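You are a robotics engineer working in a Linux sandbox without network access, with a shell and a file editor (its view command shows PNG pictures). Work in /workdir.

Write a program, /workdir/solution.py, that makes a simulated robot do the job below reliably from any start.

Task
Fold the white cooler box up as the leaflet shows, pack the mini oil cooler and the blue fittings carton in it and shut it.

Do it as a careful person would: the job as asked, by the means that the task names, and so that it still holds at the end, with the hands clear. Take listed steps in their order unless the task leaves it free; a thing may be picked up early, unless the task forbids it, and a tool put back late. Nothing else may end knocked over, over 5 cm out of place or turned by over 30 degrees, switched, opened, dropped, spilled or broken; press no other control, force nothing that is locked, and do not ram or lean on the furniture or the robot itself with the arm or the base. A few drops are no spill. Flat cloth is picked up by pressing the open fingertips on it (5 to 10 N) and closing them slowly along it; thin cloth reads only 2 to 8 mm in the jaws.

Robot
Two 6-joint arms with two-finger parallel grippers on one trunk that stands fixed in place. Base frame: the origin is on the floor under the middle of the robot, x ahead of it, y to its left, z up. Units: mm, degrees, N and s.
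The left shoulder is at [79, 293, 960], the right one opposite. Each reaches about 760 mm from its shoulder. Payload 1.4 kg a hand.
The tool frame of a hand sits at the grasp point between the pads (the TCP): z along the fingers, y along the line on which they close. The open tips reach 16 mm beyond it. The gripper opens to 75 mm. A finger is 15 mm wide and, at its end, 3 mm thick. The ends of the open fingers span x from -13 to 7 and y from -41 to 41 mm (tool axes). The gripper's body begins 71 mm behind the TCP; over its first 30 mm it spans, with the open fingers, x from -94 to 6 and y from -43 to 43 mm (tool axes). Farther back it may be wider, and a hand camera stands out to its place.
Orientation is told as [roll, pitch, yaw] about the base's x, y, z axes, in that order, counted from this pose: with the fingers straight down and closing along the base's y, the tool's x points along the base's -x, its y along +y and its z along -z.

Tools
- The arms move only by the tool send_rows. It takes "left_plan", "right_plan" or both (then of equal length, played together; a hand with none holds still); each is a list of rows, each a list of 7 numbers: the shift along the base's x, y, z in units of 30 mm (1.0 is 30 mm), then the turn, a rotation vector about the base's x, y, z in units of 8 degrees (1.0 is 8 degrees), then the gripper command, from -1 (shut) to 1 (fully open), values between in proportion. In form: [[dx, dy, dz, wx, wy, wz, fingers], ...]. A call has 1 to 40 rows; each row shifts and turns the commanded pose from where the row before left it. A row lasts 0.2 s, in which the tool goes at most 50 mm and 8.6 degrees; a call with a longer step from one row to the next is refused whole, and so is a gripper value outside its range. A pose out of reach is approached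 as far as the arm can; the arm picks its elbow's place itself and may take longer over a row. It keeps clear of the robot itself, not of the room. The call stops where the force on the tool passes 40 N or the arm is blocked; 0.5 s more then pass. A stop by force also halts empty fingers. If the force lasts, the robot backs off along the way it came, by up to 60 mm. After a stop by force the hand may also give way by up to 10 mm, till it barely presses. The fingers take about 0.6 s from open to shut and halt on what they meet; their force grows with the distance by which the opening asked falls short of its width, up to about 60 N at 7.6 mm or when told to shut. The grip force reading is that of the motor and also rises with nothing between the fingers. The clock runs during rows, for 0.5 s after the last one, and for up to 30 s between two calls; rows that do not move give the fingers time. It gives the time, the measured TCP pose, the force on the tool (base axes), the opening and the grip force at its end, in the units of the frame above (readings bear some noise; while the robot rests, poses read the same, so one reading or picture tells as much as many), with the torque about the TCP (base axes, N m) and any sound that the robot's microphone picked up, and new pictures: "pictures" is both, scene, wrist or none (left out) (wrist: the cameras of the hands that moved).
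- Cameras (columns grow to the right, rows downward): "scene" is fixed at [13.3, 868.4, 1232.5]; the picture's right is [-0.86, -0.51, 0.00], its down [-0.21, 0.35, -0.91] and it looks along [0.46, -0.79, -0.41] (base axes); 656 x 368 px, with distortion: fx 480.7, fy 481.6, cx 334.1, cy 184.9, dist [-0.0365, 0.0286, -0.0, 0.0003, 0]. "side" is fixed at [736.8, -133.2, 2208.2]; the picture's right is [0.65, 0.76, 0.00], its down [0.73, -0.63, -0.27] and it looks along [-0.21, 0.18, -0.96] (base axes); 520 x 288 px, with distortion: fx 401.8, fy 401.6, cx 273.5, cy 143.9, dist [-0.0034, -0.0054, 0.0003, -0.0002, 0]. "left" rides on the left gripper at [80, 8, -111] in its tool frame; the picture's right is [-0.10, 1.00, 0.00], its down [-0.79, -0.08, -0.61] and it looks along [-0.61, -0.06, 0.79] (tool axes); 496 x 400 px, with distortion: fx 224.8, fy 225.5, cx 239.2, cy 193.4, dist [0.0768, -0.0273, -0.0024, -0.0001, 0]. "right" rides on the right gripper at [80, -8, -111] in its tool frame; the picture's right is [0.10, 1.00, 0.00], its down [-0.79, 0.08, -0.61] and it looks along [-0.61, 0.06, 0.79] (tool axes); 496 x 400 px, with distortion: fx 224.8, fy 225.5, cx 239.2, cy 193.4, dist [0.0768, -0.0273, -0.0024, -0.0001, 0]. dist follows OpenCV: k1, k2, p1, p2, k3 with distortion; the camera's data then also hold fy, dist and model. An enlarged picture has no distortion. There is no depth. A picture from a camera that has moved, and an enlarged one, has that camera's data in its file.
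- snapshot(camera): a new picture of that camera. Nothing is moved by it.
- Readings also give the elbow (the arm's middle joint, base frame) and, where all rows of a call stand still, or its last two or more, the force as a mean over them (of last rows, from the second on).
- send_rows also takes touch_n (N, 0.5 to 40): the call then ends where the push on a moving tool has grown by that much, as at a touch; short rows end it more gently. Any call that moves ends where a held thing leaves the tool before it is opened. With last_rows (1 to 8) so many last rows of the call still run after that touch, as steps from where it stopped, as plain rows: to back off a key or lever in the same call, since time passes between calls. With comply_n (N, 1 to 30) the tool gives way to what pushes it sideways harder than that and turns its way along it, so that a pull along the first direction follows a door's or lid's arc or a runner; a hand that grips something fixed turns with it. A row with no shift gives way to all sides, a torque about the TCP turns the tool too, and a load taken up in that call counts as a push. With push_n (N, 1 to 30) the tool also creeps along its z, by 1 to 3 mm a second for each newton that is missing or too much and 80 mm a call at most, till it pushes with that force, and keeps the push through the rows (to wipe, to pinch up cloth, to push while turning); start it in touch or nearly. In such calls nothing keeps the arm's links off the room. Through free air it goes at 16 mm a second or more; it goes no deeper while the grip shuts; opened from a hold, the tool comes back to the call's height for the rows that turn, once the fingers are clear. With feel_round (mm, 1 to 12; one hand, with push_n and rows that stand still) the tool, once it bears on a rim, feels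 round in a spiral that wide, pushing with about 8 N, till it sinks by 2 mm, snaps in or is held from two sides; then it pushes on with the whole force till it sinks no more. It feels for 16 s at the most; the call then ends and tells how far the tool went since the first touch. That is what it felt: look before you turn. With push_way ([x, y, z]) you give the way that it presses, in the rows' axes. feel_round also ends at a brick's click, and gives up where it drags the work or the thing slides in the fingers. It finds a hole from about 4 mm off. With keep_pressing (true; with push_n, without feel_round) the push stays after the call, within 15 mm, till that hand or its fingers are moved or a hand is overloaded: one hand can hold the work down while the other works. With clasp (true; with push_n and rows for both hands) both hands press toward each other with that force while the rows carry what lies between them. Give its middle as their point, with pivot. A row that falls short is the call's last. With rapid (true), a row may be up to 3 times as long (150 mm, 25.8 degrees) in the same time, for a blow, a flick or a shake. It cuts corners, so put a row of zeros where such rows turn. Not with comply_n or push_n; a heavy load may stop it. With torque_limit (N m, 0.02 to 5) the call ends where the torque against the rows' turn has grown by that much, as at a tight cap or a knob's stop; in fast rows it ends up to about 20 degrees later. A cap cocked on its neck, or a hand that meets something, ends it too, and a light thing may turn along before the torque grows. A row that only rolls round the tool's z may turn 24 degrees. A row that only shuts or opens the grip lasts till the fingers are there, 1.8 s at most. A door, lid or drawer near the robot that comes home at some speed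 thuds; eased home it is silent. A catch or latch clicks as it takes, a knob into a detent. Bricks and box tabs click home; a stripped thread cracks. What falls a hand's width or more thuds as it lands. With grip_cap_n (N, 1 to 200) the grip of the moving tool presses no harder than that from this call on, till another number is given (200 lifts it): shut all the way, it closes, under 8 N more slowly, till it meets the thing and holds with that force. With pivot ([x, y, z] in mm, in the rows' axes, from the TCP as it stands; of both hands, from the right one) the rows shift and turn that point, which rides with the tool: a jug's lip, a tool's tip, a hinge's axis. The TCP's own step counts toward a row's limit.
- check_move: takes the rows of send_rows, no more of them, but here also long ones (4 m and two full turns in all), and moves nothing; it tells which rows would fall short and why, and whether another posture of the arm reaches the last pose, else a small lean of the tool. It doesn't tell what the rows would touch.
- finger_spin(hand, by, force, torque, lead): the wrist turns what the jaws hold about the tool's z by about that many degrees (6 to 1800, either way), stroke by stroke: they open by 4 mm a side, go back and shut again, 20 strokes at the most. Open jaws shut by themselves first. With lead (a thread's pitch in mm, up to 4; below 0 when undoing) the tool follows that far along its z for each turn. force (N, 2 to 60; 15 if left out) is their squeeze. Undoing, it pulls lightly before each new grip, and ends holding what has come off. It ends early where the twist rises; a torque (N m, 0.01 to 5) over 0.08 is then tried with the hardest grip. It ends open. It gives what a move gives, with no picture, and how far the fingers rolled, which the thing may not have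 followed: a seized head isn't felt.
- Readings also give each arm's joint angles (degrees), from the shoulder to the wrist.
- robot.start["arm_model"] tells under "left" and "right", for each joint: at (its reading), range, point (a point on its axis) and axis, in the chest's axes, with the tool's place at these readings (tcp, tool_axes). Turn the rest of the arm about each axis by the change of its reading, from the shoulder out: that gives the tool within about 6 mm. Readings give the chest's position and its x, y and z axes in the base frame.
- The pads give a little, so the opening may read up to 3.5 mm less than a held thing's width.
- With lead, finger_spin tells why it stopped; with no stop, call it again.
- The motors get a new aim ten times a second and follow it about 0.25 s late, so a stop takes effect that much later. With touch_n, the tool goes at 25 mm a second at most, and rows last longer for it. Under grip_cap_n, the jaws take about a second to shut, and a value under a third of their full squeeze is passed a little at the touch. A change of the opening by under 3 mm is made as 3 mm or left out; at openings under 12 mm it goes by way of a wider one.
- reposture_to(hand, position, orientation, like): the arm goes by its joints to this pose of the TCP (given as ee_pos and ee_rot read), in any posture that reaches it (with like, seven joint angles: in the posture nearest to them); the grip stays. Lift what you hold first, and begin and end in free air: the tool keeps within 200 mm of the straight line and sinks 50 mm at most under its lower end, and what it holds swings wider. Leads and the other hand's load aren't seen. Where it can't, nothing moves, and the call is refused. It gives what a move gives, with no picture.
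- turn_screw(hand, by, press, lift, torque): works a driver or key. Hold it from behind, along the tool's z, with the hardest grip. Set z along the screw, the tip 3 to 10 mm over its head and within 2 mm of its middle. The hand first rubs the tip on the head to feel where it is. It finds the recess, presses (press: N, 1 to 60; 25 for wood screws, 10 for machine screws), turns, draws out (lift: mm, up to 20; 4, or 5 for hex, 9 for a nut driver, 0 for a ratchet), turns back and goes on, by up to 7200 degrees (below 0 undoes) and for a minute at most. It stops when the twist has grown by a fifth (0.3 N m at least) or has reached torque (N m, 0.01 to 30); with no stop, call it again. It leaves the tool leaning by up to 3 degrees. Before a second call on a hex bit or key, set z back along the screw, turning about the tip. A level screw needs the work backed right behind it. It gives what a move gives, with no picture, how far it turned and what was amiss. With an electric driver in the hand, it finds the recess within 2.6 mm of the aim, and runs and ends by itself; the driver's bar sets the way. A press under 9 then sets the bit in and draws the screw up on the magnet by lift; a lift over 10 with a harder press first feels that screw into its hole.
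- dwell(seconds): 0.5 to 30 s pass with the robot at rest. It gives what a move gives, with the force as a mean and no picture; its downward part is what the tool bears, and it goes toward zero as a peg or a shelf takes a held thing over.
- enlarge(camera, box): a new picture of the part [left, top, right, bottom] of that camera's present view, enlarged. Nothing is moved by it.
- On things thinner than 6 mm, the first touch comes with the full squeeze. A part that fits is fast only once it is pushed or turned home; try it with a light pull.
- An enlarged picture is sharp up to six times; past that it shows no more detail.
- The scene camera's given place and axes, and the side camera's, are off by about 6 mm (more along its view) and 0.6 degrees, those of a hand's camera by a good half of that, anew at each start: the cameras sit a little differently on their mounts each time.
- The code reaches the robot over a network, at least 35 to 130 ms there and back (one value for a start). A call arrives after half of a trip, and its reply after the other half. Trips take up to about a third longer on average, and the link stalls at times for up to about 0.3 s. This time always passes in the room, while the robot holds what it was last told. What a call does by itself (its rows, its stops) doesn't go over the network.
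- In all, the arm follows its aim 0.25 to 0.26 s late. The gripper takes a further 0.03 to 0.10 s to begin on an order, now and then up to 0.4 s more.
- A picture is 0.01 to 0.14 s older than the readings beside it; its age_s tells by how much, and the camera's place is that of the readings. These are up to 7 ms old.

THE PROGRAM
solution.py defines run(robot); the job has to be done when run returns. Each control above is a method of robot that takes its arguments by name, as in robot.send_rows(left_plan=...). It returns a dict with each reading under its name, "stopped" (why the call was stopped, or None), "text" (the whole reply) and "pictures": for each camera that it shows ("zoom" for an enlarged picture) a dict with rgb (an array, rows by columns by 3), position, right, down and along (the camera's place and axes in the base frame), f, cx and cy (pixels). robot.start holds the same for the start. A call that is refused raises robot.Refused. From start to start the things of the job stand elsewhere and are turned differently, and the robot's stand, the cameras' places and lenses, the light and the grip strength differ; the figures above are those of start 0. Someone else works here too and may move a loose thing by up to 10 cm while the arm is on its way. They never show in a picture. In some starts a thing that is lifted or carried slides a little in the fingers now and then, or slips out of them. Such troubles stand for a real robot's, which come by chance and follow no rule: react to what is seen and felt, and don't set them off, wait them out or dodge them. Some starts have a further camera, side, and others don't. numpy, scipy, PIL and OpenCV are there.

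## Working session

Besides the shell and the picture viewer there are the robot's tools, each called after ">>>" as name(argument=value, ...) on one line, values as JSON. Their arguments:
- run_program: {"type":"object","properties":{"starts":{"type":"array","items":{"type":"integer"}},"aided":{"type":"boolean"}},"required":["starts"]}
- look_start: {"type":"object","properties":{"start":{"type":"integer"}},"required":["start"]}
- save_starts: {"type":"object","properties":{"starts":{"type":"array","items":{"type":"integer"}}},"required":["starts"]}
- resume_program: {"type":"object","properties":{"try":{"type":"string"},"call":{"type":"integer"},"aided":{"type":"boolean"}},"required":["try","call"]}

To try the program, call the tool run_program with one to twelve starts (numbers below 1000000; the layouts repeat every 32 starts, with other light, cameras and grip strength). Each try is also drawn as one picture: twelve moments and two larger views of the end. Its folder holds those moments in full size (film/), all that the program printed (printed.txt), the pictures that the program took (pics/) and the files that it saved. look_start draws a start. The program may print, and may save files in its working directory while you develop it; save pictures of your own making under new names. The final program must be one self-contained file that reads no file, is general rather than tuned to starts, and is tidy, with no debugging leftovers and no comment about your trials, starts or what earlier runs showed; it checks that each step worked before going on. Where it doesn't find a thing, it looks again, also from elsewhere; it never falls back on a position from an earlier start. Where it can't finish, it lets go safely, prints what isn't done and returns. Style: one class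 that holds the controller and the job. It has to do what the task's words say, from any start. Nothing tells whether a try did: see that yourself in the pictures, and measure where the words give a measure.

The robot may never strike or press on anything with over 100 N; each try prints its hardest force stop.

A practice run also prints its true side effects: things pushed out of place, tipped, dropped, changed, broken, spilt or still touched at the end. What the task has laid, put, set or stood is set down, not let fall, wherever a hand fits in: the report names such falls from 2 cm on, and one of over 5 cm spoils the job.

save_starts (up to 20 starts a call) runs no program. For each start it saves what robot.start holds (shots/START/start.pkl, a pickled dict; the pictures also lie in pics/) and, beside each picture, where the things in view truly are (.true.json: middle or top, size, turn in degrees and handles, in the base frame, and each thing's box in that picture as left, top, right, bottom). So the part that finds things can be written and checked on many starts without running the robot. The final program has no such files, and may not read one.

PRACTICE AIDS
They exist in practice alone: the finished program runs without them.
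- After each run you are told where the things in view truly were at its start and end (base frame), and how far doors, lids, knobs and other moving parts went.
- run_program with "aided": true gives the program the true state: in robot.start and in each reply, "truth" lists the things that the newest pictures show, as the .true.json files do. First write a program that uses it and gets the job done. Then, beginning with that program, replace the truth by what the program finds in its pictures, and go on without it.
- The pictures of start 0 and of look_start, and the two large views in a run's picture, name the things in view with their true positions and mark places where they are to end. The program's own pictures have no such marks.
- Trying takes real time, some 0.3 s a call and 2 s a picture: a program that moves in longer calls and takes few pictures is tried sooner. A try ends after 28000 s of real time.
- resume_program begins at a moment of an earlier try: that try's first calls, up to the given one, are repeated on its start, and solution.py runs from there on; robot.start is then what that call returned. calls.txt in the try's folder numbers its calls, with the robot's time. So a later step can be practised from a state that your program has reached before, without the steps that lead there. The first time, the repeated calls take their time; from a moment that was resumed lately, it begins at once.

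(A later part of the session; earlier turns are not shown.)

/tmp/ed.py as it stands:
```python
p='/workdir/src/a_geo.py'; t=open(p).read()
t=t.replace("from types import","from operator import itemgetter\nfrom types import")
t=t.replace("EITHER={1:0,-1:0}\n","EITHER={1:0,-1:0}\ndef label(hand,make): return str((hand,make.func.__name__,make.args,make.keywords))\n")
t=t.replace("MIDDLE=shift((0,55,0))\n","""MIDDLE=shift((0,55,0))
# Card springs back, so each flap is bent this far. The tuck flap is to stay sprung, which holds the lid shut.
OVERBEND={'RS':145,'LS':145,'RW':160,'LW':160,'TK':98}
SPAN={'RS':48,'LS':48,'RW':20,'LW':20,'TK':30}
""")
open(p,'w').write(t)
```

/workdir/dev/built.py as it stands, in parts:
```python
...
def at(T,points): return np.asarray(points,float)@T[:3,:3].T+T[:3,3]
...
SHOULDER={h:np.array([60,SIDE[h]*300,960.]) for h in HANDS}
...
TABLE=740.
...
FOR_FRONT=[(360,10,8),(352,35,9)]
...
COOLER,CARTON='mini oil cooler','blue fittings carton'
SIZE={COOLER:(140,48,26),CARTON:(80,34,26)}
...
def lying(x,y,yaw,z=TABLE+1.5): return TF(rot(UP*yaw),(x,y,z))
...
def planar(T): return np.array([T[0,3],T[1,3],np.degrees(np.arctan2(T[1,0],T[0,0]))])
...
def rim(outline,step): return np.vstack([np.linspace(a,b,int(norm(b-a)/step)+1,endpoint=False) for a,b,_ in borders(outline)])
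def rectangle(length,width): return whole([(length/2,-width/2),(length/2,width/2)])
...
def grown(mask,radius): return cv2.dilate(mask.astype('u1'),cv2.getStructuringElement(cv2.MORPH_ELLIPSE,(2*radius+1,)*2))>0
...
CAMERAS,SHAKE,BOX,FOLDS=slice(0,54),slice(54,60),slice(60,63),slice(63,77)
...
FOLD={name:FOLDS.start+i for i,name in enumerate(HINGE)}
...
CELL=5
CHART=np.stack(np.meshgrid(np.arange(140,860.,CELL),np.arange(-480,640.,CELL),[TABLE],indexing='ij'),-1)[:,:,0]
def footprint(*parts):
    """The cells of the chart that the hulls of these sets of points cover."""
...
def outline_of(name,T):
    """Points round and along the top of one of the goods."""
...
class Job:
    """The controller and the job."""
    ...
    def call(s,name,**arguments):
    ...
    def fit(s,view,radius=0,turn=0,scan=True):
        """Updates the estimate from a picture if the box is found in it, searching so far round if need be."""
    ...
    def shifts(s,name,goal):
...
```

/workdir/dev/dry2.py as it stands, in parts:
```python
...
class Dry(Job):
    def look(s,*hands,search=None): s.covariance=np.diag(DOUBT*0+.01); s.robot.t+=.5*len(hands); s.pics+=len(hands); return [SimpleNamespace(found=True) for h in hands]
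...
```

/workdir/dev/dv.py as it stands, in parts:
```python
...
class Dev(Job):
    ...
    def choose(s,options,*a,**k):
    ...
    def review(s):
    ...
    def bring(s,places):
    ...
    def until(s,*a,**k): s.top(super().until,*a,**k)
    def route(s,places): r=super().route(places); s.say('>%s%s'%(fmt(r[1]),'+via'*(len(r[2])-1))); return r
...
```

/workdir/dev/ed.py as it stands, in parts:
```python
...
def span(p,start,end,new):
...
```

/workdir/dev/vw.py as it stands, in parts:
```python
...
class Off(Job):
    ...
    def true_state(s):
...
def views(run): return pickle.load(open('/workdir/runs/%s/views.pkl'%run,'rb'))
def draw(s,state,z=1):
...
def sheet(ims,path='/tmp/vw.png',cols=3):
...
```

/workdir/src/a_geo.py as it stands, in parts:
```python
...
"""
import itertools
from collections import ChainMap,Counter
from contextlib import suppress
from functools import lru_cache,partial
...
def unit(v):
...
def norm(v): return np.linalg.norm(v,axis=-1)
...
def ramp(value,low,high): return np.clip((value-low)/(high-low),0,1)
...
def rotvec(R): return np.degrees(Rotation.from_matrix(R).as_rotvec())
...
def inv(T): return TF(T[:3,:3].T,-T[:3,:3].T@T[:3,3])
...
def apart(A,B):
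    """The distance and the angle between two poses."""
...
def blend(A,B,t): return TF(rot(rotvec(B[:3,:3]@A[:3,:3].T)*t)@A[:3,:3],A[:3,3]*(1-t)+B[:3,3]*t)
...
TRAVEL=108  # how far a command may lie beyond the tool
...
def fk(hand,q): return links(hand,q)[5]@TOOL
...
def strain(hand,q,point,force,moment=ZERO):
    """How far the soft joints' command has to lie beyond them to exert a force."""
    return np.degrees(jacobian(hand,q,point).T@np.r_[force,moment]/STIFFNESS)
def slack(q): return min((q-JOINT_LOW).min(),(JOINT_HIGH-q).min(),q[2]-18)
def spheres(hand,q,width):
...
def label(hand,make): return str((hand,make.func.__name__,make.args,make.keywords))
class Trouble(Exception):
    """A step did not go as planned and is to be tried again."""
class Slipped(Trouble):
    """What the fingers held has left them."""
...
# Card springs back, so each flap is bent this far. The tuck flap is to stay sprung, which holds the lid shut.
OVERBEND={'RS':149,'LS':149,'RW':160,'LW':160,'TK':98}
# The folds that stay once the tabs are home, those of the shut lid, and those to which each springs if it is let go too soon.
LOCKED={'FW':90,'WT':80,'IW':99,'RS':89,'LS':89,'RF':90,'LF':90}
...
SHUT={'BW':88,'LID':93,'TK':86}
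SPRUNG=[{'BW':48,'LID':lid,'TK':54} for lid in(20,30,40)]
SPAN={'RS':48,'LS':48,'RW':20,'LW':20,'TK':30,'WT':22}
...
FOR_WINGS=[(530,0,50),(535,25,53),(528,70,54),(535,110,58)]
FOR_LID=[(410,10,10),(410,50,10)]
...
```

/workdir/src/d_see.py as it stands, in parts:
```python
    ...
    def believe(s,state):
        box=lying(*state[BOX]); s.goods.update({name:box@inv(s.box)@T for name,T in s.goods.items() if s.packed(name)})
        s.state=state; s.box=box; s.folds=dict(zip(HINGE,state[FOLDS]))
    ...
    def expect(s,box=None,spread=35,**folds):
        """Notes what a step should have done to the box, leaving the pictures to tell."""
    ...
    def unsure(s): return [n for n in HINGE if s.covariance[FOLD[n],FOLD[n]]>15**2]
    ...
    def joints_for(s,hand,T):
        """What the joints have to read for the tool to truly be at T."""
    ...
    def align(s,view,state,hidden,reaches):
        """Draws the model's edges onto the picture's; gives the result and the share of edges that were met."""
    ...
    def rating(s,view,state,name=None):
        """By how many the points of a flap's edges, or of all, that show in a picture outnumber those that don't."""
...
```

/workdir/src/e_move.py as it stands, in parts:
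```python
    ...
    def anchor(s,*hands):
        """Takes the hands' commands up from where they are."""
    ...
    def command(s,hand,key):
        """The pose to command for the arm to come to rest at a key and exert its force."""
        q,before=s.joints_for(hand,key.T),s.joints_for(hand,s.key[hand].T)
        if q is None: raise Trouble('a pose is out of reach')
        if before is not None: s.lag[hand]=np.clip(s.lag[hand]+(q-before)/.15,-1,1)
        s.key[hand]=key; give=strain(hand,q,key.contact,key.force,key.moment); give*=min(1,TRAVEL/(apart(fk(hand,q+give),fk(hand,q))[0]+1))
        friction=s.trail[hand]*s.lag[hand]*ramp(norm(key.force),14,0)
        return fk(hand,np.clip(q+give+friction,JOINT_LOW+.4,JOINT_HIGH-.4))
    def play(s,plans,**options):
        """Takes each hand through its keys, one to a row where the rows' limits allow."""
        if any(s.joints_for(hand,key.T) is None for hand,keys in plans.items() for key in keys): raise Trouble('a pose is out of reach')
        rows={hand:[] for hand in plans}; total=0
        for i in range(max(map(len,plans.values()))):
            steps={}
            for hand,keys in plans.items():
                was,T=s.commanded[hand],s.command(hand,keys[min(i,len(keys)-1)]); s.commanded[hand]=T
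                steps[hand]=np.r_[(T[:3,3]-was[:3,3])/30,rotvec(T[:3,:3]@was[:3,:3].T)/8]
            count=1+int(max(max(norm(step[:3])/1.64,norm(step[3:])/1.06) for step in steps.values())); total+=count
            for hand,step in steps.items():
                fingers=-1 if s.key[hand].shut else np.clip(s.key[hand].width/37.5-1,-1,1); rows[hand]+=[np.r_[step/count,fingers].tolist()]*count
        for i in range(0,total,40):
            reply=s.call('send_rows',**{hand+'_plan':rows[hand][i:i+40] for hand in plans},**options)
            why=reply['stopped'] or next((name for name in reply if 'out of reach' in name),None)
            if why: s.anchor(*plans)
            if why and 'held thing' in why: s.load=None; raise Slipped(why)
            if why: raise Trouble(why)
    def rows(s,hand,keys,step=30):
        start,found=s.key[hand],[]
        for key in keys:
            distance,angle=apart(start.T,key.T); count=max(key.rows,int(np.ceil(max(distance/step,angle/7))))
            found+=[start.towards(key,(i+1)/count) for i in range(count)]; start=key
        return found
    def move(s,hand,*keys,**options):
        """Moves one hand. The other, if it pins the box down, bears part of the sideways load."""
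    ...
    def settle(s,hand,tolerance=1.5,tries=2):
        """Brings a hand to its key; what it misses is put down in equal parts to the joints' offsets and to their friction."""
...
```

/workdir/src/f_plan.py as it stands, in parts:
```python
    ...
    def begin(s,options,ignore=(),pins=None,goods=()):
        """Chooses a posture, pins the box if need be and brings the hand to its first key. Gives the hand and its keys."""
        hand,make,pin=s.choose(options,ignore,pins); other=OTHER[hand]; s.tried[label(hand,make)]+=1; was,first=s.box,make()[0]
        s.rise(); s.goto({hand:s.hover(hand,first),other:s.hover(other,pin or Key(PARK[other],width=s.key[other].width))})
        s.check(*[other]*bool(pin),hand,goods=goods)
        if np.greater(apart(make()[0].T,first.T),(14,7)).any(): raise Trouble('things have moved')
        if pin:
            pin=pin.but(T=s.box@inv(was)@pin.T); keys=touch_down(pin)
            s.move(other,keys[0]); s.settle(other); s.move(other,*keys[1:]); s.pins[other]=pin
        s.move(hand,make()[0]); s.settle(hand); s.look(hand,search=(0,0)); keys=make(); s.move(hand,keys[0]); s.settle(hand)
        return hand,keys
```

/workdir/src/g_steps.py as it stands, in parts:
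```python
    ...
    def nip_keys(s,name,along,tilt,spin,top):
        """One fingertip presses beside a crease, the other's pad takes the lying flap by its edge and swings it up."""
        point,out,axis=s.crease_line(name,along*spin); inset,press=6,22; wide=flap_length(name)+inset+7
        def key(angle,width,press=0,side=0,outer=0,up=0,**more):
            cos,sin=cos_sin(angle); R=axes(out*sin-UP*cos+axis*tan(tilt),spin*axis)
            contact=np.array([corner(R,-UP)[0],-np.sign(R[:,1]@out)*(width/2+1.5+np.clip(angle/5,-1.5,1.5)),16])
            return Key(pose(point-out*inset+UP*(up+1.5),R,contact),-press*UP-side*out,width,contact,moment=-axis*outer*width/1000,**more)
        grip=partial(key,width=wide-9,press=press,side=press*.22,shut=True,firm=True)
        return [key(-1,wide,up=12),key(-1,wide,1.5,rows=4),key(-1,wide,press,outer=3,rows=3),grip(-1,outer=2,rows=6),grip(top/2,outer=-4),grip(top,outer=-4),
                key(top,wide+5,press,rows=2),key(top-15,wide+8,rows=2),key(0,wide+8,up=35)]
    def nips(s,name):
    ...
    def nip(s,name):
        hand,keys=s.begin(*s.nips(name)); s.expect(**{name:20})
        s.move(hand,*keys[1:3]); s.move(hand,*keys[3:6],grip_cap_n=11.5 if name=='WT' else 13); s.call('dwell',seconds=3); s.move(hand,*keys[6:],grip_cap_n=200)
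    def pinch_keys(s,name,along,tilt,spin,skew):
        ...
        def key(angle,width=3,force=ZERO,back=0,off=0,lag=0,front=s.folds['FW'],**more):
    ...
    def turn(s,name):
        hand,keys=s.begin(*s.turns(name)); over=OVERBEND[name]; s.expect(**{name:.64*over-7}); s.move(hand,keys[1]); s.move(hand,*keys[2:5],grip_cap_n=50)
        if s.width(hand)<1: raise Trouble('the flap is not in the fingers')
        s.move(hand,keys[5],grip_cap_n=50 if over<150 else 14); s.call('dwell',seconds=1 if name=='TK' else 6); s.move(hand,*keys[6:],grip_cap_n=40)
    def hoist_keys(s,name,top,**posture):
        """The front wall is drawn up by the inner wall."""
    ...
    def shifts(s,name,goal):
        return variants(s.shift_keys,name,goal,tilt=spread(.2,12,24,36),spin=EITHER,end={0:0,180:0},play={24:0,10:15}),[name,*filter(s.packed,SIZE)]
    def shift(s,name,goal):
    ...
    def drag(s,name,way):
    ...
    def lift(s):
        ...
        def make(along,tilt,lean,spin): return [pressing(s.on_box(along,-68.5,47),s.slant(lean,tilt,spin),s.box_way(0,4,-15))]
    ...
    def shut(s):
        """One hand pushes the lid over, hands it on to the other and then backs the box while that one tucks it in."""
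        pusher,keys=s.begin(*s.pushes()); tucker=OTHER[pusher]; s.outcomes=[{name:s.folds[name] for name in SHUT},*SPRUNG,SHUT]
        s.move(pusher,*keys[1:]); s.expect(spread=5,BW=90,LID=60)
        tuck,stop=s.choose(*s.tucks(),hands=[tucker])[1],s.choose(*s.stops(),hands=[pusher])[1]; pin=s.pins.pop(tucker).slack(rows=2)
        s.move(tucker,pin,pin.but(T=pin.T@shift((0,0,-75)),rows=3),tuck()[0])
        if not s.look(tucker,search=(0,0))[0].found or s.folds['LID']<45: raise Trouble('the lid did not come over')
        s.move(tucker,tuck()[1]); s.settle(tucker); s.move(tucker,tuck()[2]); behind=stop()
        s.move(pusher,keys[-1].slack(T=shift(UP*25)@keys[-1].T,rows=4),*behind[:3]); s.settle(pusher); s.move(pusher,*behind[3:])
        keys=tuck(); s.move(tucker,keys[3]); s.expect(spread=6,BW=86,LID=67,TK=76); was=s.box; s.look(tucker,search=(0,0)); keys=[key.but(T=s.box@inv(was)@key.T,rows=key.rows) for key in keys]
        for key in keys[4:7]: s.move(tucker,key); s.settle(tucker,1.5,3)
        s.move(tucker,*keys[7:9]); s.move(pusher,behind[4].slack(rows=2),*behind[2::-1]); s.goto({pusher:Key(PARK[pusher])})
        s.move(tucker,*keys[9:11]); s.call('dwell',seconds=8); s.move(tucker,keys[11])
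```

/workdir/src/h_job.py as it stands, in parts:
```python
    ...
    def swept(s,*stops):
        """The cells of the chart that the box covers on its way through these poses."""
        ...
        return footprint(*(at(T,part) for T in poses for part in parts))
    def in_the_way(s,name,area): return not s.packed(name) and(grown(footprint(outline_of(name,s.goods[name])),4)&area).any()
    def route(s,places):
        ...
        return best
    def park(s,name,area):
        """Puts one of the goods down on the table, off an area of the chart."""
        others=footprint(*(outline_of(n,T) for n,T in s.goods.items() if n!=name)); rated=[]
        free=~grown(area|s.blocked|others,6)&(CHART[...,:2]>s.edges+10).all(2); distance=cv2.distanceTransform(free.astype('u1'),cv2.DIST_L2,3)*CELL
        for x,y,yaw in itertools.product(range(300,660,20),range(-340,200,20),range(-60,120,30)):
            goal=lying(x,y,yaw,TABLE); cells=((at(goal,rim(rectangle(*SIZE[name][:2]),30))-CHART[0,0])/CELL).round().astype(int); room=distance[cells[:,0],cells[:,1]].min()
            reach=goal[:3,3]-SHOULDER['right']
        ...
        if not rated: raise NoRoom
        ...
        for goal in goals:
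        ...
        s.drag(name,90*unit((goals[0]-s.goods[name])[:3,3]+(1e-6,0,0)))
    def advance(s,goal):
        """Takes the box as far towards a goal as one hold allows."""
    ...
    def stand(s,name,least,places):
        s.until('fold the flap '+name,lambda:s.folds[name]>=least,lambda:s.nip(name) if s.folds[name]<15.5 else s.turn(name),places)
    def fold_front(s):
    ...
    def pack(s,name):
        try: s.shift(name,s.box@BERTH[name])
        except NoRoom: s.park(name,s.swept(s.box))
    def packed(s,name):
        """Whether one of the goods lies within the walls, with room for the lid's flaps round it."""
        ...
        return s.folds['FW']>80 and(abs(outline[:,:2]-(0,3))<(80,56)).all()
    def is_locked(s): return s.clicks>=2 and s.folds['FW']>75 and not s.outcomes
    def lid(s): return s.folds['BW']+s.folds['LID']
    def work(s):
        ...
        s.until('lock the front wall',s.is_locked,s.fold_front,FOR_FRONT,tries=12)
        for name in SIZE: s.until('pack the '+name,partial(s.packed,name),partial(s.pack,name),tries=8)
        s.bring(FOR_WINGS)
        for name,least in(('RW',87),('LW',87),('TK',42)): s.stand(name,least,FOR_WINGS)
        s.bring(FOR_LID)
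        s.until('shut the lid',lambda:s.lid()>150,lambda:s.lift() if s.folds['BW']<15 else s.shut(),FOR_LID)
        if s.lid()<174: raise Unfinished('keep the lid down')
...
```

```bash
cd /workdir; grep -h -i "out of reach\|fall short\|falls short\|would meet" runs/0[0-3]*/printed.txt 2>/dev/null | cut -c1-900 | awk '!s[substr($0,1,60)]++' | head -8
```

```text
{'stopped': None, 'text': "left hand would fall short: row 2 (row 2: the arm can't take that pose from this posture; short by 446.0 mm and 0.0 degrees; no clear posture reaches the last pose from here)", 'left hand would fall short': "row 2 (row 2: the arm can't take that pose from this posture; short by 446.0 mm and 0.0 degrees; no clear posture reaches the last pose from here)", 'truth': [{'name': 'white cooler box', 'centre': [494.0, 169.0, 741.0], 'size': [183.0, 143.0, 3.0], 'yaw': -20.0, 'tilt': 0, 'foot_top_z': [740.0, 743.0]}, {'name': 'mini oil cooler', 'centre': [511.0, -96.0, 753.0], 'size': [140.0, 48.0, 26.0], 'yaw': -24.0, 'tilt': 0, 'foot_top_z': [740.0, 766.0]}, {'name': 'white cooler box inside', 'top': [494.0, 171.0, 743.0], 'size': [156.0, 106.0], 'yaw': -20.0}, {'name': 'blue fittings carton', 'centre': [360.0, -95.0, 753.0], 'size': [80.0, 34.0, 26.0], 'yaw': -100.0,
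   !! [('right hand out of reach, approached as far as the arm can', "row 10 (row 10: the arm would meet the robot's body; short by 9.0 mm and 1.0 degrees)")]
{'stopped': None, 'right hand would fall short': "row 37, 38, 39, 40 (row 37: the arm would meet the robot's body; short by 7.0 mm and 0.0 degrees; no clear posture reaches the last pose from here)", 'truth': [{'name': 'white cooler box', 'centre': [433.0, -16.0, 741.0], 'size': [183.0, 143.0, 3.0], 'yaw': -72.0, 'tilt': 0, 'foot_top_z': [740.0, 743.0]}, {'name': 'mini oil cooler', 'centre': [583.0, -263.0, 753.0], 'size': [140.0, 48.0, 26.0], 'yaw': 40.0, 'tilt': 0, 'foot_top_z': [740.0, 766.0]}, {'name': 'white cooler box inside', 'top': [435.0, -15.0, 743.0], 'size': [156.0, 106.0], 'yaw': -72.0}, {'name': 'blue fittings carton', 'centre': [413.0, -254.0, 753.0], 'size': [80.0, 34.0, 26.0], 'yaw': 122.0, 'tilt': 0, 'foot_top_z': [740.0, 766.0]}, {'name': 'folded blue t-shirt', 'centre': [482.0, 516.0, 769.0], 'size': [286.0, 372.0, 20.0], 'yaw': -89.0, 'tilt': 0, 'foot_top_z': [756.0,
-150 741 0 0 0 x= 164 row 37, 38, 39, 40 (row 37: the arm would meet the robot's b
0 741 0 0 0 x= 164 row 37, 38, 39, 40 (row 37: the arm would meet the robot's b
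-150 790 0 0 0 x= 164 row 37, 38, 39, 40 (row 37: the arm would meet the robot's b
-150 850 0 0 0 x= 164 row 37, 38, 39, 40 (row 37: the arm would meet the robot's b
   !! [('left hand out of reach, approached as far as the arm can', 'row 2 (row 2: the arm would meet the other arm; short by 13.0 mm and 2.0 degrees)')]
```

```bash
cd /workdir; cp -r src /tmp/src_ctx13_start; python3 - <<'E'
import sys; sys.path.insert(0,'dev'); from ed import *
sub('src/g_steps.py',("[key(-1,wide,up=12),key(-1,wide,1.5,rows=4),key(-1,wide,press,outer=3,rows=3),grip(-1,outer=2,rows=6)","[key(-3,wide,up=12),key(-3,wide,1.5,rows=4),key(-3,wide,press,outer=6,rows=3),grip(-3,outer=4,rows=6)"),
 ("hand,keys=s.begin(*s.nips(name)); s.expect(**{name:20})","hand,keys=s.begin(*s.nips(name)); s.expect(**{name:20})\n        if name=='WT': s.expect(spread=5,IW=max(6,s.folds['IW']))"))
sub('src/a_geo.py',("'RS':149,'LS':149","'RS':145,'LS':145"),("import itertools\n","import itertools\nimport re\n"))
sub('src/e_move.py',("""        rows={hand:[] for hand in plans}; total=0
        for i in range(max(map(len,plans.values()))):
            steps={}
            for hand,keys in plans.items():
                was,T=s.commanded[hand],s.command(hand,keys[min(i,len(keys)-1)]); s.commanded[hand]=T
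                steps[hand]=np.r_[(T[:3,3]-was[:3,3])/30,rotvec(T[:3,:3]@was[:3,:3].T)/8]
            count=1+int(max(max(norm(step[:3])/1.64,norm(step[3:])/1.06) for step in steps.values())); total+=count
            for hand,step in steps.items():
                fingers=-1 if s.key[hand].shut else np.clip(s.key[hand].width/37.5-1,-1,1); rows[hand]+=[np.r_[step/count,fingers].tolist()]*count
        for i in range(0,total,40):
            reply=s.call('send_rows',**{hand+'_plan':rows[hand][i:i+40] for hand in plans},**options)
            why=reply['stopped'] or next((name for name in reply if 'out of reach' in name),None)
            if why: s.anchor(*plans)
            if why and 'held thing' in why: s.load=None; raise Slipped(why)
            if why: raise Trouble(why)
""","""        rows={hand:[] for hand in plans}; halfway=[]
        for i in range(max(map(len,plans.values()))):
            was=dict(s.commanded); s.commanded.update({hand:s.command(hand,keys[min(i,len(keys)-1)]) for hand,keys in plans.items()})
            steps={hand:row_between(was[hand],s.commanded[hand]) for hand in plans}; count=1+int(max(max(norm(step[:3])/1.64,norm(step[3:])/1.06) for step in steps.values()))
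            halfway+=[{hand:blend(was[hand],s.commanded[hand],(j+.5)/count) for hand in plans} for j in range(count)]
            for hand,step in steps.items():
                fingers=-1 if s.key[hand].shut else np.clip(s.key[hand].width/37.5-1,-1,1); rows[hand]+=[[*(step/count).tolist(),float(fingers)]]*count
        for i in range(0,len(halfway),40):
            reply=s.call('send_rows',**{hand+'_plan':rows[hand][i:i+40] for hand in plans},**options)
            why=reply['stopped']; short=next((text for name,text in reply.items() if 'out of reach' in name),None)
            if why or short: s.anchor(*plans)
            if why and 'held thing' in why: s.load=None; raise Slipped(why)
            if why: raise Trouble(why)
            if short: s.commanded.update(halfway[i+int(re.findall(r'\\d+',short)[0])-1]); raise Trouble('a row fell short')
    def allows(s,hand,keys):
        \"\"\"Whether the robot would let a hand go through these keys, even if they were a little nearer to its body.\"\"\"
        joints=[s.joints_for(hand,key.T) for key in keys]
        if any(q is None for q in joints): return False
        poses=[s.commanded[hand],*(shift((-3,0,0))@fk(hand,q+yielding(hand,q,key)) for q,key in zip(joints,keys))]
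        rows=[[*row_between(*pair).tolist(),key.width/37.5-1] for pair,key in zip(zip(poses,poses[1:]),keys)]
        return not any('fall short' in name for name in s.robot.check_move(**{hand+'_plan':rows}))
"""),
("s.key[hand]=key; give=strain(hand,q,key.contact,key.force,key.moment); give*=min(1,TRAVEL/(apart(fk(hand,q+give),fk(hand,q))[0]+1))\n        friction=s.trail[hand]*s.lag[hand]*ramp(norm(key.force),14,0)\n        return fk(hand,np.clip(q+give+friction,",
 "s.key[hand]=key; friction=s.trail[hand]*s.lag[hand]*ramp(norm(key.force),14,0)\n        return fk(hand,np.clip(q+yielding(hand,q,key)+friction,"))
sub('src/a_geo.py',("def slack(q):","""def yielding(hand,q,key):
    \"\"\"The strain for a key's force and moment, within the travel that a command has.\"\"\"
    give=strain(hand,q,key.contact,key.force,key.moment); return give*min(1,TRAVEL/(apart(fk(hand,q+give),fk(hand,q))[0]+1))
def row_between(A,B): return np.r_[(B[:3,3]-A[:3,3])/30,rotvec(B[:3,:3]@A[:3,:3].T)/8]
def slack(q):"""))
sub('src/f_plan.py',("s.move(hand,make()[0]); s.settle(hand); s.look(hand,search=(0,0)); keys=make(); s.move(hand,keys[0]); s.settle(hand)\n",
"s.move(hand,make()[0]); s.settle(hand); s.look(hand,search=(0,0)); keys=make()\n        if not s.allows(hand,keys): s.tried[label(hand,make)]+=2; raise Trouble('the robot has no room for this posture')\n        s.move(hand,keys[0]); s.settle(hand)\n"))
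E
cat dev/dry2.py | head -60 | cut -c1-220; sed -n 1,16p dev/e7.py | cut -c1-250
```

```text
"""kinematic dry run of the whole job with nominal outcomes: dry2.py layout..."""
import sys,pickle,time,json,glob; sys.path.insert(0,'/workdir/dev'); import build
from built import *
from multiprocessing import Pool
np.set_printoptions(precision=0,suppress=True,linewidth=200)
ENV={0:(202,-209,(739,344),(671,-68),510),1:(299,-330,(792,322),(664,-52),416),2:(242,-196,(777,338),(677,-68),532),3:(233,-302,(758,322),(796,-93),429),4:(202,-299,(774,166),(774,-268),429),5:(246,-302,(646,285),(742,-1
 6:(210,-200,(735,300),(765,-130),530),7:(200,-200,(720,300),(755,-115),530),8:(230,-355,(755,200),(740,-235),380),9:(245,-195,(755,325),(745,-100),535),10:(245,-350,(815,130),(800,-300),380),11:(255,-245,(775,245),(790,
 12:(250,-300,(795,210),(820,-220),425),13:(205,-345,(780,160),(690,-255),375),14:(195,-290,(725,180),(750,-270),425),15:(205,-245,(775,250),(750,-180),480),16:(255,-165,(765,380),(735,-40),570),17:(245,-215,(750,315),(7
class Fake:
    class Refused(Exception): pass
    def __init__(s,n): s.start=pickle.load(open(f'/workdir/shots/{n}/start.pkl','rb')); s.T={h:tool_pose(s.start,h) for h in HANDS}; s.w={h:75. for h in HANDS}; s.t=0; s.n=0; s.out=[]
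    def reply(s):
        r={'stopped':None}; s.n+=1
        for h,T in s.T.items(): r[h+'_ee_pos']=T[:3,3]; r[h+'_ee_rot']=Rotation.from_matrix(T[:3,:3]@DOWN).as_euler('xyz',degrees=True); r[h+'_width']=s.w[h]
        return r
    def send_rows(s,**k):
        H=[h for h in HANDS if h+'_plan' in k]; n=len(k[H[0]+'_plan']); assert 1<=n<=40; worst={}
        for i in range(n):
            for h in H:
                r=np.array(k[h+'_plan'][i]); assert norm(r[:3])*30<=50 and norm(r[3:6])*8<=8.6
                s.T[h]=TF(rot(r[3:6]*8)@s.T[h][:3,:3],s.T[h][:3,3]+30*r[:3]); s.w[h]=max((r[6]+1)*37.5,s.job.key[h].width)
                q=ik(h,s.T[h]); m=-99 if q is None else min((q-JOINT_LOW).min(),(JOINT_HIGH-q).min())
                if m<0: worst[h]=round(m)
            if not worst:
                S=[spheres(h,ik(h,s.T[h]),s.w[h]) for h in HANDS]; s.gap=min(s.gap,gap(*S)); s.plat=min(s.plat,off_platform(np.vstack(S)))
                for h in H:
                    if not s.job.key[h].force.any(): s.furn=min(s.furn,clearance(s.T[h],s.w[h],s.job.furniture))
        if worst: s.out.append('LIMIT%s'%worst)
        s.t+=n*.2+.6; return s.reply()
    def dwell(s,seconds): s.t+=seconds; return s.reply()
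class Dry(Job):
    def look(s,*hands,search=None): s.covariance=np.diag(DOUBT*0+.01); s.robot.t+=.5*len(hands); s.pics+=len(hands); return [SimpleNamespace(found=True) for h in hands]
    def spot(s,*a): return True
    def settle(s,*a): s.robot.t+=.8
    def trim(s,*a): pass
    def miss(s,h): return ZERO
    def true_pose(s,h): return s.key[h].T if h in s.key else tool_pose(s.last,h)
    def survey(s):
        for _ in s.lookouts(): pass
        n=s.n; T={}; s.pics=12
        for f in glob.glob(f'/workdir/shots/{n}/pics/*.true.json'):
            for t in json.load(open(f))['things']: T[t['name']]=t
        g=lambda k:(*T[k]['centre'][:2],T[k]['yaw']); st=s.state.copy(); st[BOX]=g('white cooler box'); s.believe(st); s.goods={k:lying(*g(k),TABLE) for k in SIZE}
        near,right,a,b,shirt=ENV[n]; s.edges=np.array([near,right]); a,b=np.array([(*a,TABLE),(*b,TABLE)])
        leaf=footprint(np.array([a,b,a+(200,0,0),b+(200,0,0)])); s.blocked=leaf|footprint(np.array([(x,y,0) for x in(near+30,near+400) for y in(shirt,900)]))
        low=CHART[s.blocked&grown(~s.blocked,2)][::3]; s.furniture=np.vstack([low+UP*15,low+UP*42,*(np.linspace(a,b,28)+(.45*z,0,z) for z in range(60,200,25))])
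    def choose(s,options,*a,**k):
        name=options[0][1].func.__name__[:-5]; arg=[x for x in options[0][1].args if isinstance(x,str)]
        try: r=super().choose(options,*a,**k)
        except NoRoom:
            if name!='shift' or s.folds['FW']>80: s.robot.out.append('NOROOM-'+name+str(arg))
            raise
        c=[c for c,m in options if m is r[1]][0]; s.robot.out.append('%s%s:%s%d'%(name,''.join(x[:2] for x in arg),r[0][0].upper(),c)); return r
    def slide(s,goal):
        try: super().slide(goal); s.robot.out.append('slide')
        except NoRoom: s.robot.out.append('NOROOM-slide'); raise
    def route(s,places):
        r=super().route(places); s.robot.out.append('>%s%s%s'%(r[1],'+via'*(len(r[2])-1),' HIT%d'%(s.swept(*r[2])&s.blocked).sum() if(s.swept(*r[2])&s.blocked).any() else'')); return r
    def roll(s): super().roll(); s.clicks=2
    def picture(s,h): return None
from dv import *
class X(Dev):
    def tell(s,hand,tag,name='WT'):
        T=inv(s.box)@s.true_pose(hand); w=s.width(hand); point,out,axis=crease(name); sg=np.sign(T[:3,1]@out); f=lambda k:at(T,(0,k*sg*w/2,16))-point
        a,b=f(-1),f(1); s.trace.append('## %s w%.1f in(%.1f,%.1f) out(%.1f,%.1f) phi%.1f WT%.1f IW%.1f FW%.1f F%s g%.1f B%s'%(tag,w,a@out,a[2],b@out,b[2],np.degrees(np.arcsin(T[2,1]*sg)),s.tf['WT'],s.tf['IW'],s.tf['FW'],fmt(-s.box[:3,:3].T@s.last[han
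    def nk(s,name,along,tilt,spin,inset=6):
        point,out,axis=s.crease_line(name,along*spin); wide=flap_length(name)+inset+7
        def key(angle,width,press=0,side=0,outer=0,up=0,**more):
            cos,sin=cos_sin(angle); R=axes(out*sin-UP*cos+axis*tan(tilt),spin*axis)
            contact=np.array([corner(R,-UP)[0],-np.sign(R[:,1]@out)*(width/2+1.5+np.clip(angle/5,-1.5,1.5)),16])
            return Key(pose(point-out*inset+UP*(up+1.5),R,contact),-press*UP-side*out,width,contact,moment=-axis*outer*width/1000,**more)
        return key,wide
    def work(s):
        hand,keys=s.begin(*s.nips('WT')); s.flush()
        for a0,o1,o2,cap in((-3,6,4,11.5),(-1,2,2,11.5),(0,0,0,11.5),(-5,6,6,11.5),(-1,2,2,15)):
            key,wide=s.nk('WT',26,0,1); grip=partial(key,width=wide-9,press=22,side=4.8,shut=True); s.trace.append('## --- %s'%((a0,o1,o2,cap),))
```

```bash
cd /workdir; python3 - <<'E'
import sys; sys.path.insert(0,'dev'); from ed import *
span('src/e_move.py',"        poses=[s.commanded[hand],*(shift((-3,0,0))","    def rows(s,hand,keys","""        joints=[q+yielding(hand,q,key) for q,key in zip(joints,keys)]; path=[np.linspace(b,a,1+int(abs(b-a).max()/45),endpoint=False)[::-1] for a,b in zip(joints[:1]+joints,joints)]
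        poses=[s.commanded[hand],*(shift((-3,0,0))@fk(hand,q) for q in np.vstack(path))]; fingers=max(key.width for key in keys)/37.5-1
        rows=[[*row_between(*pair).tolist(),float(min(fingers,1))] for pair in zip(poses,poses[1:])]
        return not any('fall short' in name for name in s.robot.check_move(**{hand+'_plan':rows}))
""")
E
grep -n "def allows" -A12 src/e_move.py | cut -c1-150; cat dev/ed.py
cat > /tmp/a.py <<'E'
import sys; sys.path.insert(0,'dev'); import build
from dv import *
s=Dev(None,('075_start7',154)); print(s.state[BOX],{n:planar(T) for n,T in s.goods.items()},s.edges)
_,place,stops,area=s.route(FOR_FRONT); name=CARTON
others=footprint(*(outline_of(n,T) for n,T in s.goods.items() if n!=name)); rated=[]
free=~grown(area|s.blocked|others,6)&(CHART[...,:2]>s.edges+10).all(2); distance=cv2.distanceTransform(free.astype('u1'),cv2.DIST_L2,3)*CELL
for x,y,yaw in itertools.product(range(300,660,20),range(-340,200,20),range(-60,120,30)):
    goal=lying(x,y,yaw,TABLE); cells=((at(goal,rim(rectangle(*SIZE[name][:2]),30))-CHART[0,0])/CELL).round().astype(int); room=distance[cells[:,0],cells[:,1]].min()
    reach=goal[:3,3]-SHOULDER['right']
    if room>0: rated.append((.3*max(norm(reach[:2]),450)+.05*abs(reach@goal[:3,1])+.05*apart(goal,s.goods[name])[0]-min(room,40),goal))
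print(len(rated)); t=time.time()
for i,(c,g) in enumerate(sorted(rated,key=itemgetter(0))):
    try: r=Job.choose(s,*s.shifts(name,g)); print(i,int(c),planar(g),r[0],r[1].keywords)
    except NoRoom: pass
print(time.time()-t)
E
OMP_NUM_THREADS=1 python3 /tmp/a.py | tail -40
```

```text
32:    def allows(s,hand,keys):
33-        """Whether the robot would let a hand go through these keys, even if they were a little nearer to its body."""
34-        joints=[s.joints_for(hand,key.T) for key in keys]
35-        if any(q is None for q in joints): return False
36-        joints=[q+yielding(hand,q,key) for q,key in zip(joints,keys)]; path=[np.linspace(b,a,1+int(abs(b-a).max()/45),endpoint=False)[::-1] for a,b
37-        poses=[s.commanded[hand],*(shift((-3,0,0))@fk(hand,q) for q in np.vstack(path))]; fingers=max(key.width for key in keys)/37.5-1
38-        rows=[[*row_between(*pair).tolist(),float(min(fingers,1))] for pair in zip(poses,poses[1:])]
39-        return not any('fall short' in name for name in s.robot.check_move(**{hand+'_plan':rows}))
40-    def rows(s,hand,keys,step=30):
41-        start,found=s.key[hand],[]
42-        for key in keys:
43-            distance,angle=apart(start.T,key.T); count=max(key.rows,int(np.ceil(max(distance/step,angle/7))))
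44-            found+=[start.towards(key,(i+1)/count) for i in range(count)]; start=key
def sub(p,*pairs):
    p='/workdir/'+p; t=open(p).read()
    for a,b in pairs:
        assert t.count(a)==1,(p,a,t.count(a)); t=t.replace(a,b)
    open(p,'w').write(t)
def span(p,start,end,new):
    p='/workdir/'+p; t=open(p).read(); assert t.count(start)==1,(start,t.count(start)); a=t.index(start); b=t.index(end,a+1) if end else len(t); open(p,'w').write(t[:a]+new+t[b:])
[ 397.4  214.8 -106.1] {'mini oil cooler': array([ 599. , -123. ,    2.5]), 'blue fittings carton': array([ 286. , -139. ,    9.3])} [ 200. -205.]
18
5.412905931472778
```

```bash
cd /workdir; python3 - <<'E'
import sys; sys.path.insert(0,'dev'); from ed import *
span('src/h_job.py',"    def park(s,name,area):","    def advance(",'''    def clearings(s,name,area):
        """Other places on the table for one of the goods, off an area of the chart, from the best on."""
        others=footprint(*(outline_of(n,T) for n,T in s.goods.items() if n!=name)); rated=[]
        free=~grown(area|s.blocked|others,6)&(CHART[...,:2]>s.edges+10).all(2); distance=cv2.distanceTransform(free.astype('u1'),cv2.DIST_L2,3)*CELL
        for x,y,yaw in itertools.product(range(300,660,20),range(-340,200,20),range(-60,120,30)):
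            goal=lying(x,y,yaw,TABLE); cells=((at(goal,rim(rectangle(*SIZE[name][:2]),30))-CHART[0,0])/CELL).round().astype(int); room=distance[cells[:,0],cells[:,1]].min()
            reach=goal[:3,3]-SHOULDER['right']; way=apart(goal,s.goods[name])[0]
            if room>0 and way>30: rated.append((.3*max(norm(reach[:2]),450)+.05*abs(reach@goal[:3,1])+.05*way-min(room,40),goal))
        return [goal for _,goal in sorted(rated,key=itemgetter(0))[:80:1+min(3,len(rated)//30)]]
    def park(s,name,*areas):
        """Puts one of the goods down off an area, or else brings it to where it is easier to take."""
        for area in(*areas,s.swept(s.box)):
            goals=s.clearings(name,area)
            for goal in goals:
                with suppress(NoRoom): return s.shift(name,goal)
        if not goals: raise NoRoom
        s.drag(name,90*unit((goals[0]-s.goods[name])[:3,3]))
''')
sub('src/h_job.py',("except NoRoom: s.park(name,s.swept(s.box))","except NoRoom: s.park(name)"),
("        for name in SIZE: s.until('pack the '+name,partial(s.packed,name),partial(s.pack,name),tries=8)\n        s.bring(FOR_WINGS)","        s.pack_all(); s.bring(FOR_WINGS)"),
("    def is_locked(s)",'''    def pack_all(s):
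        for name in SIZE: s.until('pack the '+name,partial(s.packed,name),partial(s.pack,name))
    def close(s):
        """The goods may have slid to where the lid's wings are to go, so they are looked at first."""
        s.missing.update(SIZE); s.review(); s.pack_all()
        if s.folds['BW']<15: s.lift()
        else: s.shut()
    def is_locked(s)'''),
("lambda:s.lift() if s.folds['BW']<15 else s.shut(),FOR_LID)","s.close,FOR_LID)"),
("lambda:s.nip(name) if s.folds[name]<15.5 else s.turn(name),places)","lambda:s.nip(name) if s.folds[name]<15.5 else s.turn(name),places,tries=12)"))
sub('src/g_steps.py',("play={24:0,10:15}),[name","play={10:0} if s.boxed(name) else{24:0,10:15}),[name"),
("s.outcomes=[{name:s.folds[name] for name in SHUT},*SPRUNG,SHUT]","s.outcomes=[{name:s.folds[name] for name in SHUT},*SPRUNG,AJAR,SHUT]"),
("s.move(hand,*keys[6:],grip_cap_n=40)\n    def hoist_keys","s.move(hand,*keys[6:8],grip_cap_n=14); s.move(hand,*keys[8:],grip_cap_n=200)\n    def hoist_keys"))
sub('src/h_job.py',("    def packed(s,name):",'''    def boxed(s,name): return s.folds['FW']>80 and(abs(at(inv(s.box),s.goods[name][:3,3])[:2])<(90,70)).all()
    def packed(s,name):'''))
sub('src/d_see.py',("s.goods.items() if s.packed(name)})","s.goods.items() if s.boxed(name)})"))
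sub('src/h_job.py',("def in_the_way(s,name,area): return not s.packed(name)","def in_the_way(s,name,area): return not s.boxed(name)"))
sub('src/a_geo.py',("SPRUNG=[","AJAR={'BW':87,'LID':80,'TK':90}\nSPRUNG=["),("those of the shut lid, and those to which each springs if it is let go too soon.","those of the shut lid, and those in which each ends if that fails."))
E
cat > /tmp/a.py <<'E'
import sys; sys.path.insert(0,'dev'); import build
from dv import *
s=Dev(None,('075_start7',154)); print(s.state[BOX],{n:planar(T) for n,T in s.goods.items()},s.edges)
_,place,stops,area=s.route(FOR_FRONT); name=CARTON
def sh(name,g):
    r=Job.choose(s,*s.shifts(name,g)); print(planar(g),r[0],r[1].keywords); s.goods[name]=g
s.shift=sh
for i in range(3):
    t=time.time(); s.park(name,area); print(s.in_the_way(name,area),time.time()-t)
E
OMP_NUM_THREADS=1 python3 /tmp/a.py | tail; cat dev/v3.py | cut -c1-240
```

```text
[ 397.4  214.8 -106.1] {'mini oil cooler': array([ 599. , -123. ,    2.5]), 'blue fittings carton': array([ 286. , -139. ,    9.3])} [ 200. -205.]
[ 300. -100.   30.] right {'tilt': 0, 'spin': -1, 'end': 0, 'play': 24}
True 16.739312648773193
[560. -40.   0.] right {'tilt': 24, 'spin': -1, 'end': 0, 'play': 24}
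False 3.202907085418701
[600. -20.  30.] right {'tilt': 36, 'spin': -1, 'end': 0, 'play': 24}
False 3.1036691665649414
"""offline sequential replay of recorded views with the present filter"""
from vw import *
import time
def replay(run,hi=9999,cls=Off,verbose=False,corrupt=None):
    V=[r for r in views(run) if r['n']<=hi]; prev=None; R=[]; out=[]
    for r in V:
        s=cls(r); s.clicks=0; s.outcomes=[]
        if prev is not None:
            st,cov,after,n=prev; s.goods={}; s.covariance=cov; s.believe(st); d=np.diag(r['cov']); moved=norm(r['state'][BOX]-after[BOX])>1e-6
            folds={k:r['state'][FOLD[k]] for k in HINGE if abs(r['state'][FOLD[k]]-after[FOLD[k]])>1e-6}
            if moved and d[BOX][0]>400: s.expect(lying(*r['state'][BOX]))
            elif folds or d[BOX][2]>1.5**2: s.expect()
            st=s.state.copy()
            for k,a in folds.items(): i=FOLD[k]; st[i]=a; s.covariance[i]=s.covariance[:,i]=0; s.covariance[i,i]=d[i]
            s.believe(st); s.view=s.picture(r['name'])
            if r['n']<20 and norm((r['state']-after)[:48])>1e-6: s.covariance=r['cov'].copy(); s.believe(r['state'].copy()); s.view=s.picture(r['name'])
        before,P=s.state.copy(),s.covariance.copy(); E0=inv(s.eye(s.view,before))@s.box; s.got=None; s.note=''
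        acc=s.accept
        def accept(state,cov): s.got=state.copy(); acc(state,cov)
        s.accept=accept; ok=s.fit(s.view,*r['search']); prev=(s.state.copy(),s.covariance.copy(),r['after'],r['n'])
        if ok:
            dx=s.got-before; chi=dx@np.linalg.solve(P,dx); met=s.align(s.view,s.state,s.unsure(),(2.5,))[2]; E1=inv(s.eye(s.view,s.state))@s.box; tip=at(inv(E1)@inv(s.mounts[r['name']]),TIP)
            jump=norm(at(E1,tip)-at(E0,tip)); fe=np.mean([abs(s.folds[k]-a) for k,a in r['tf'].items() if k not in s.unsure()]) if r['tf'] else 0; e=s.state[BOX]-r['tb'] if r['tb'] is not None else ZERO
            R.append((r['n'],chi,met,jump,r['search']==(0,0),fe,norm(e[:2]),norm(s.got[SHAKE]/DOUBT[SHAKE])))
        if verbose: out.append('%d%s%s'%(r['n'],r['name'][0],s.note)+(' chi%.0f sh%.1f m%.0f j%.0f'%(chi,R[-1][-1],met*100,jump) if ok else' !'))
    R=np.array(R); near=R[:,4]>0
    print(run,'found %d/%d'%(len(R),len(V)),'chi med %.0f 90%% %.0f max %.0f'%tuple(np.percentile(R[:,1],(50,90,100))),'shake 90%% %.1f max %.1f'%tuple(np.percentile(R[:,7],(90,100))),'met %.3f'%R[:,2].mean(),'jump %.2f'%R[near,3].mean(),'f
    if verbose: print(' | '.join(out))
if __name__=='__main__':
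    for run in sys.argv[1:]: replay(run.split(':')[0],int((run+':9999').split(':')[1]),verbose=':' in run)
```

```bash
cd /workdir; cat dev/vw.py | cut -c1-250; python3 - <<'E'
import sys; sys.path.insert(0,'dev')
from vw import *
for run in('075_start1','075_start2','075_start5'):
    V=views(run); print(run,[(r['n'],r['name'],r['ok'],r['search']) for r in V[-6:]],{k:round(v) for k,v in V[-1]['tf'].items()})
E
```

```text
"""offline: recorded views.  vw.py RUN n n n -> /tmp/vw.png (features at belief with true folds)"""
import sys,pickle; sys.path.insert(0,'/workdir/dev'); import build
from built import *
np.set_printoptions(precision=1,suppress=True,linewidth=200)
class Off(Job):
    def __init__(s,rec):
        s.rec=rec; s.last=rec['last']; s.mounts=rec['mounts']; s.card=dict(rec['card']); s.goods={}; s.covariance=rec['cov'].copy(); s.believe(rec['state'].copy()); s.goods=dict(rec['goods']); s.view=s.picture(rec['name'])
    def call(s,name,**k): return {'pictures':{s.rec['name']:s.rec['camera']}}
    def true_state(s):
        st=s.rec['after'].copy()
        for n,a in s.rec['tf'].items(): st[FOLD[n]]=a
        return st
def views(run): return pickle.load(open('/workdir/runs/%s/views.pkl'%run,'rb'))
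def draw(s,state,z=1):
    v=s.view; im=v.camera['rgb'].copy(); im[~v.seen]=im[~v.seen]*.7; im=cv2.resize(im,None,fx=z,fy=z); fr=s.frames(v,state)
    for i,n in enumerate(PANELS):
        P=at(fr[i],rim(SHAPE[n],4)); P=P[P[:,2]>30]
        for p in project(v.camera,P):
            x,y=((p+.5)*z).astype(int)
            if 0<=x<im.shape[1] and 0<=y<im.shape[0]: im[y,x]=(0,120,255)
    _,_,px,n=s.features(v,state,np.ones(15,bool))
    if len(px):
        o,c=find_edges(v.white,px,n,2.5)
        for p,g in zip(px,(c>.3)&(abs(o)<1.5)): cv2.circle(im,tuple(((p+.5)*z).astype(int).tolist()),1,(0,255,0) if g else(255,0,0),-1)
    cv2.putText(im,'%d %s n%d'%(s.rec['n'],v.name,len(px)),(4,14),0,.5,(255,255,0)); return im
def sheet(ims,path='/tmp/vw.png',cols=3):
    ims=ims+[ims[0]*0]*(-len(ims)%cols); cv2.imwrite(path,np.vstack([np.hstack(ims[i:i+cols]) for i in range(0,len(ims),cols)])[...,::-1])
if __name__=='__main__':
    V={r['n']:r for r in views(sys.argv[1])}; ims=[]
    for n in map(int,sys.argv[2:]): s=Off(V[n]); ims.append(draw(s,s.true_state()))
    sheet(ims)
075_start1 [(650, 'right', True, (0, 0)), (659, 'right', True, (0, 0)), (681, 'left', True, (60, 15)), (681, 'right', False, (60, 15)), (683, 'left', True, (120, 40)), (683, 'right', False, (120, 40))] {'LB': 89, 'LW': 96, 'LS': 89, 'BW': 86, 'LF': 90, 'LID': 80, 'TK': 91, 'IW': 100, 'WT': 78, 'FW': 90, 'RB': 89, 'RW': 97, 'RF': 90, 'RS': 89}
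075_start2 [(543, 'right', True, (0, 0)), (553, 'right', True, (0, 0)), (573, 'left', True, (60, 15)), (573, 'right', True, (60, 15)), (575, 'left', True, (120, 40)), (575, 'right', True, (120, 40))] {'LS': 90, 'LF': 90, 'LB': 90, 'FW': 90, 'WT': 79, 'IW': 100, 'BW': 87, 'LW': 92, 'RS': 90, 'RF': 90, 'LID': 95, 'RB': 90, 'RW': 93, 'TK': 84}
075_start5 [(534, 'right', True, (0, 0)), (542, 'right', True, (0, 0)), (559, 'left', True, (60, 15)), (559, 'right', True, (60, 15)), (561, 'left', True, (120, 40)), (561, 'right', True, (120, 40))] {'LB': 90, 'BW': 87, 'LW': 92, 'LS': 90, 'LID': 95, 'TK': 84, 'LF': 90, 'RB': 90, 'RW': 93, 'FW': 90, 'RS': 90, 'WT': 80, 'IW': 99, 'RF': 90}
```

```bash
cd /workdir; cat > /tmp/a.py <<'E'
import sys; sys.path.insert(0,'dev')
from vw import *
ims=[]
for run in('075_start1','075_start2','075_start5'):
    V=views(run)[-4:-2]; s=Off(V[0]); vs=[s.view,Off(V[1]).view]; s.clicks=2; s.outcomes=[1]
    for r in V: o=Off(r); st=o.rec['state'].copy(); st[FOLDS]=o.true_state()[FOLDS]; ims.append(draw(o,st))
    for view in vs: print(s.fit(view,60,15,scan=False),end=' ')
    print([round(s.folds[n]) for n in SHUT],s.state[BOX]-V[0]['state'][BOX],s.unsure())
    before=s.state,s.covariance
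    for folds in [*SPRUNG,AJAR,SHUT]:
        s.covariance=before[1].copy(); s.believe(before[0]); s.expect(spread=7,**folds); A=[s.align(view,s.state,s.unsure(),(14,10,7,4,2.5))[0] for view in vs]
        print(folds,['%.0f'%s.rating(v,a) for v,a in zip(vs,A)],[[round(a[FOLD[n]]) for n in SHUT] for a in A])
sheet([ims[i] for i in(0,2,4,1,3,5)])
E
OMP_NUM_THREADS=1 python3 /tmp/a.py
```

```text
True False [88, 93, 86] [ 2.2 -9.7  0.7] ['BW', 'LID', 'TK']
{'BW': 48, 'LID': 20, 'TK': 54} ['17', '-24'] [[63, 24, 54], [44, 14, 54]]
{'BW': 48, 'LID': 30, 'TK': 54} ['21', '-29'] [[63, 31, 54], [45, 28, 54]]
{'BW': 48, 'LID': 40, 'TK': 54} ['12', '-42'] [[61, 41, 54], [41, 49, 65]]
{'BW': 87, 'LID': 80, 'TK': 90} ['44', '35'] [[86, 80, 90], [87, 78, 90]]
{'BW': 88, 'LID': 93, 'TK': 86} ['41', '22'] [[87, 93, 86], [87, 92, 86]]
True True [88, 93, 86] [ 0.4  0.2 -0.3] ['BW', 'LID', 'TK']
{'BW': 48, 'LID': 20, 'TK': 54} ['-6', '-3'] [[50, 22, 54], [48, 20, 54]]
{'BW': 48, 'LID': 30, 'TK': 54} ['15', '-4'] [[47, 29, 54], [48, 30, 54]]
{'BW': 48, 'LID': 40, 'TK': 54} ['22', '-8'] [[43, 37, 54], [48, 40, 54]]
{'BW': 87, 'LID': 80, 'TK': 90} ['82', '41'] [[89, 94, 90], [100, 82, 90]]
{'BW': 88, 'LID': 93, 'TK': 86} ['83', '42'] [[88, 95, 86], [96, 87, 86]]
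True True [88, 93, 86] [ 1.   2.7 -0.3] ['BW', 'LID', 'TK']
{'BW': 48, 'LID': 20, 'TK': 54} ['-36', '10'] [[48, 20, 54], [55, 24, 54]]
{'BW': 48, 'LID': 30, 'TK': 54} ['12', '8'] [[47, 30, 54], [51, 32, 54]]
{'BW': 48, 'LID': 40, 'TK': 54} ['31', '7'] [[48, 37, 52], [51, 43, 55]]
{'BW': 87, 'LID': 80, 'TK': 90} ['78', '33'] [[90, 93, 90], [103, 80, 90]]
{'BW': 88, 'LID': 93, 'TK': 86} ['78', '59'] [[89, 95, 86], [89, 97, 86]]
```

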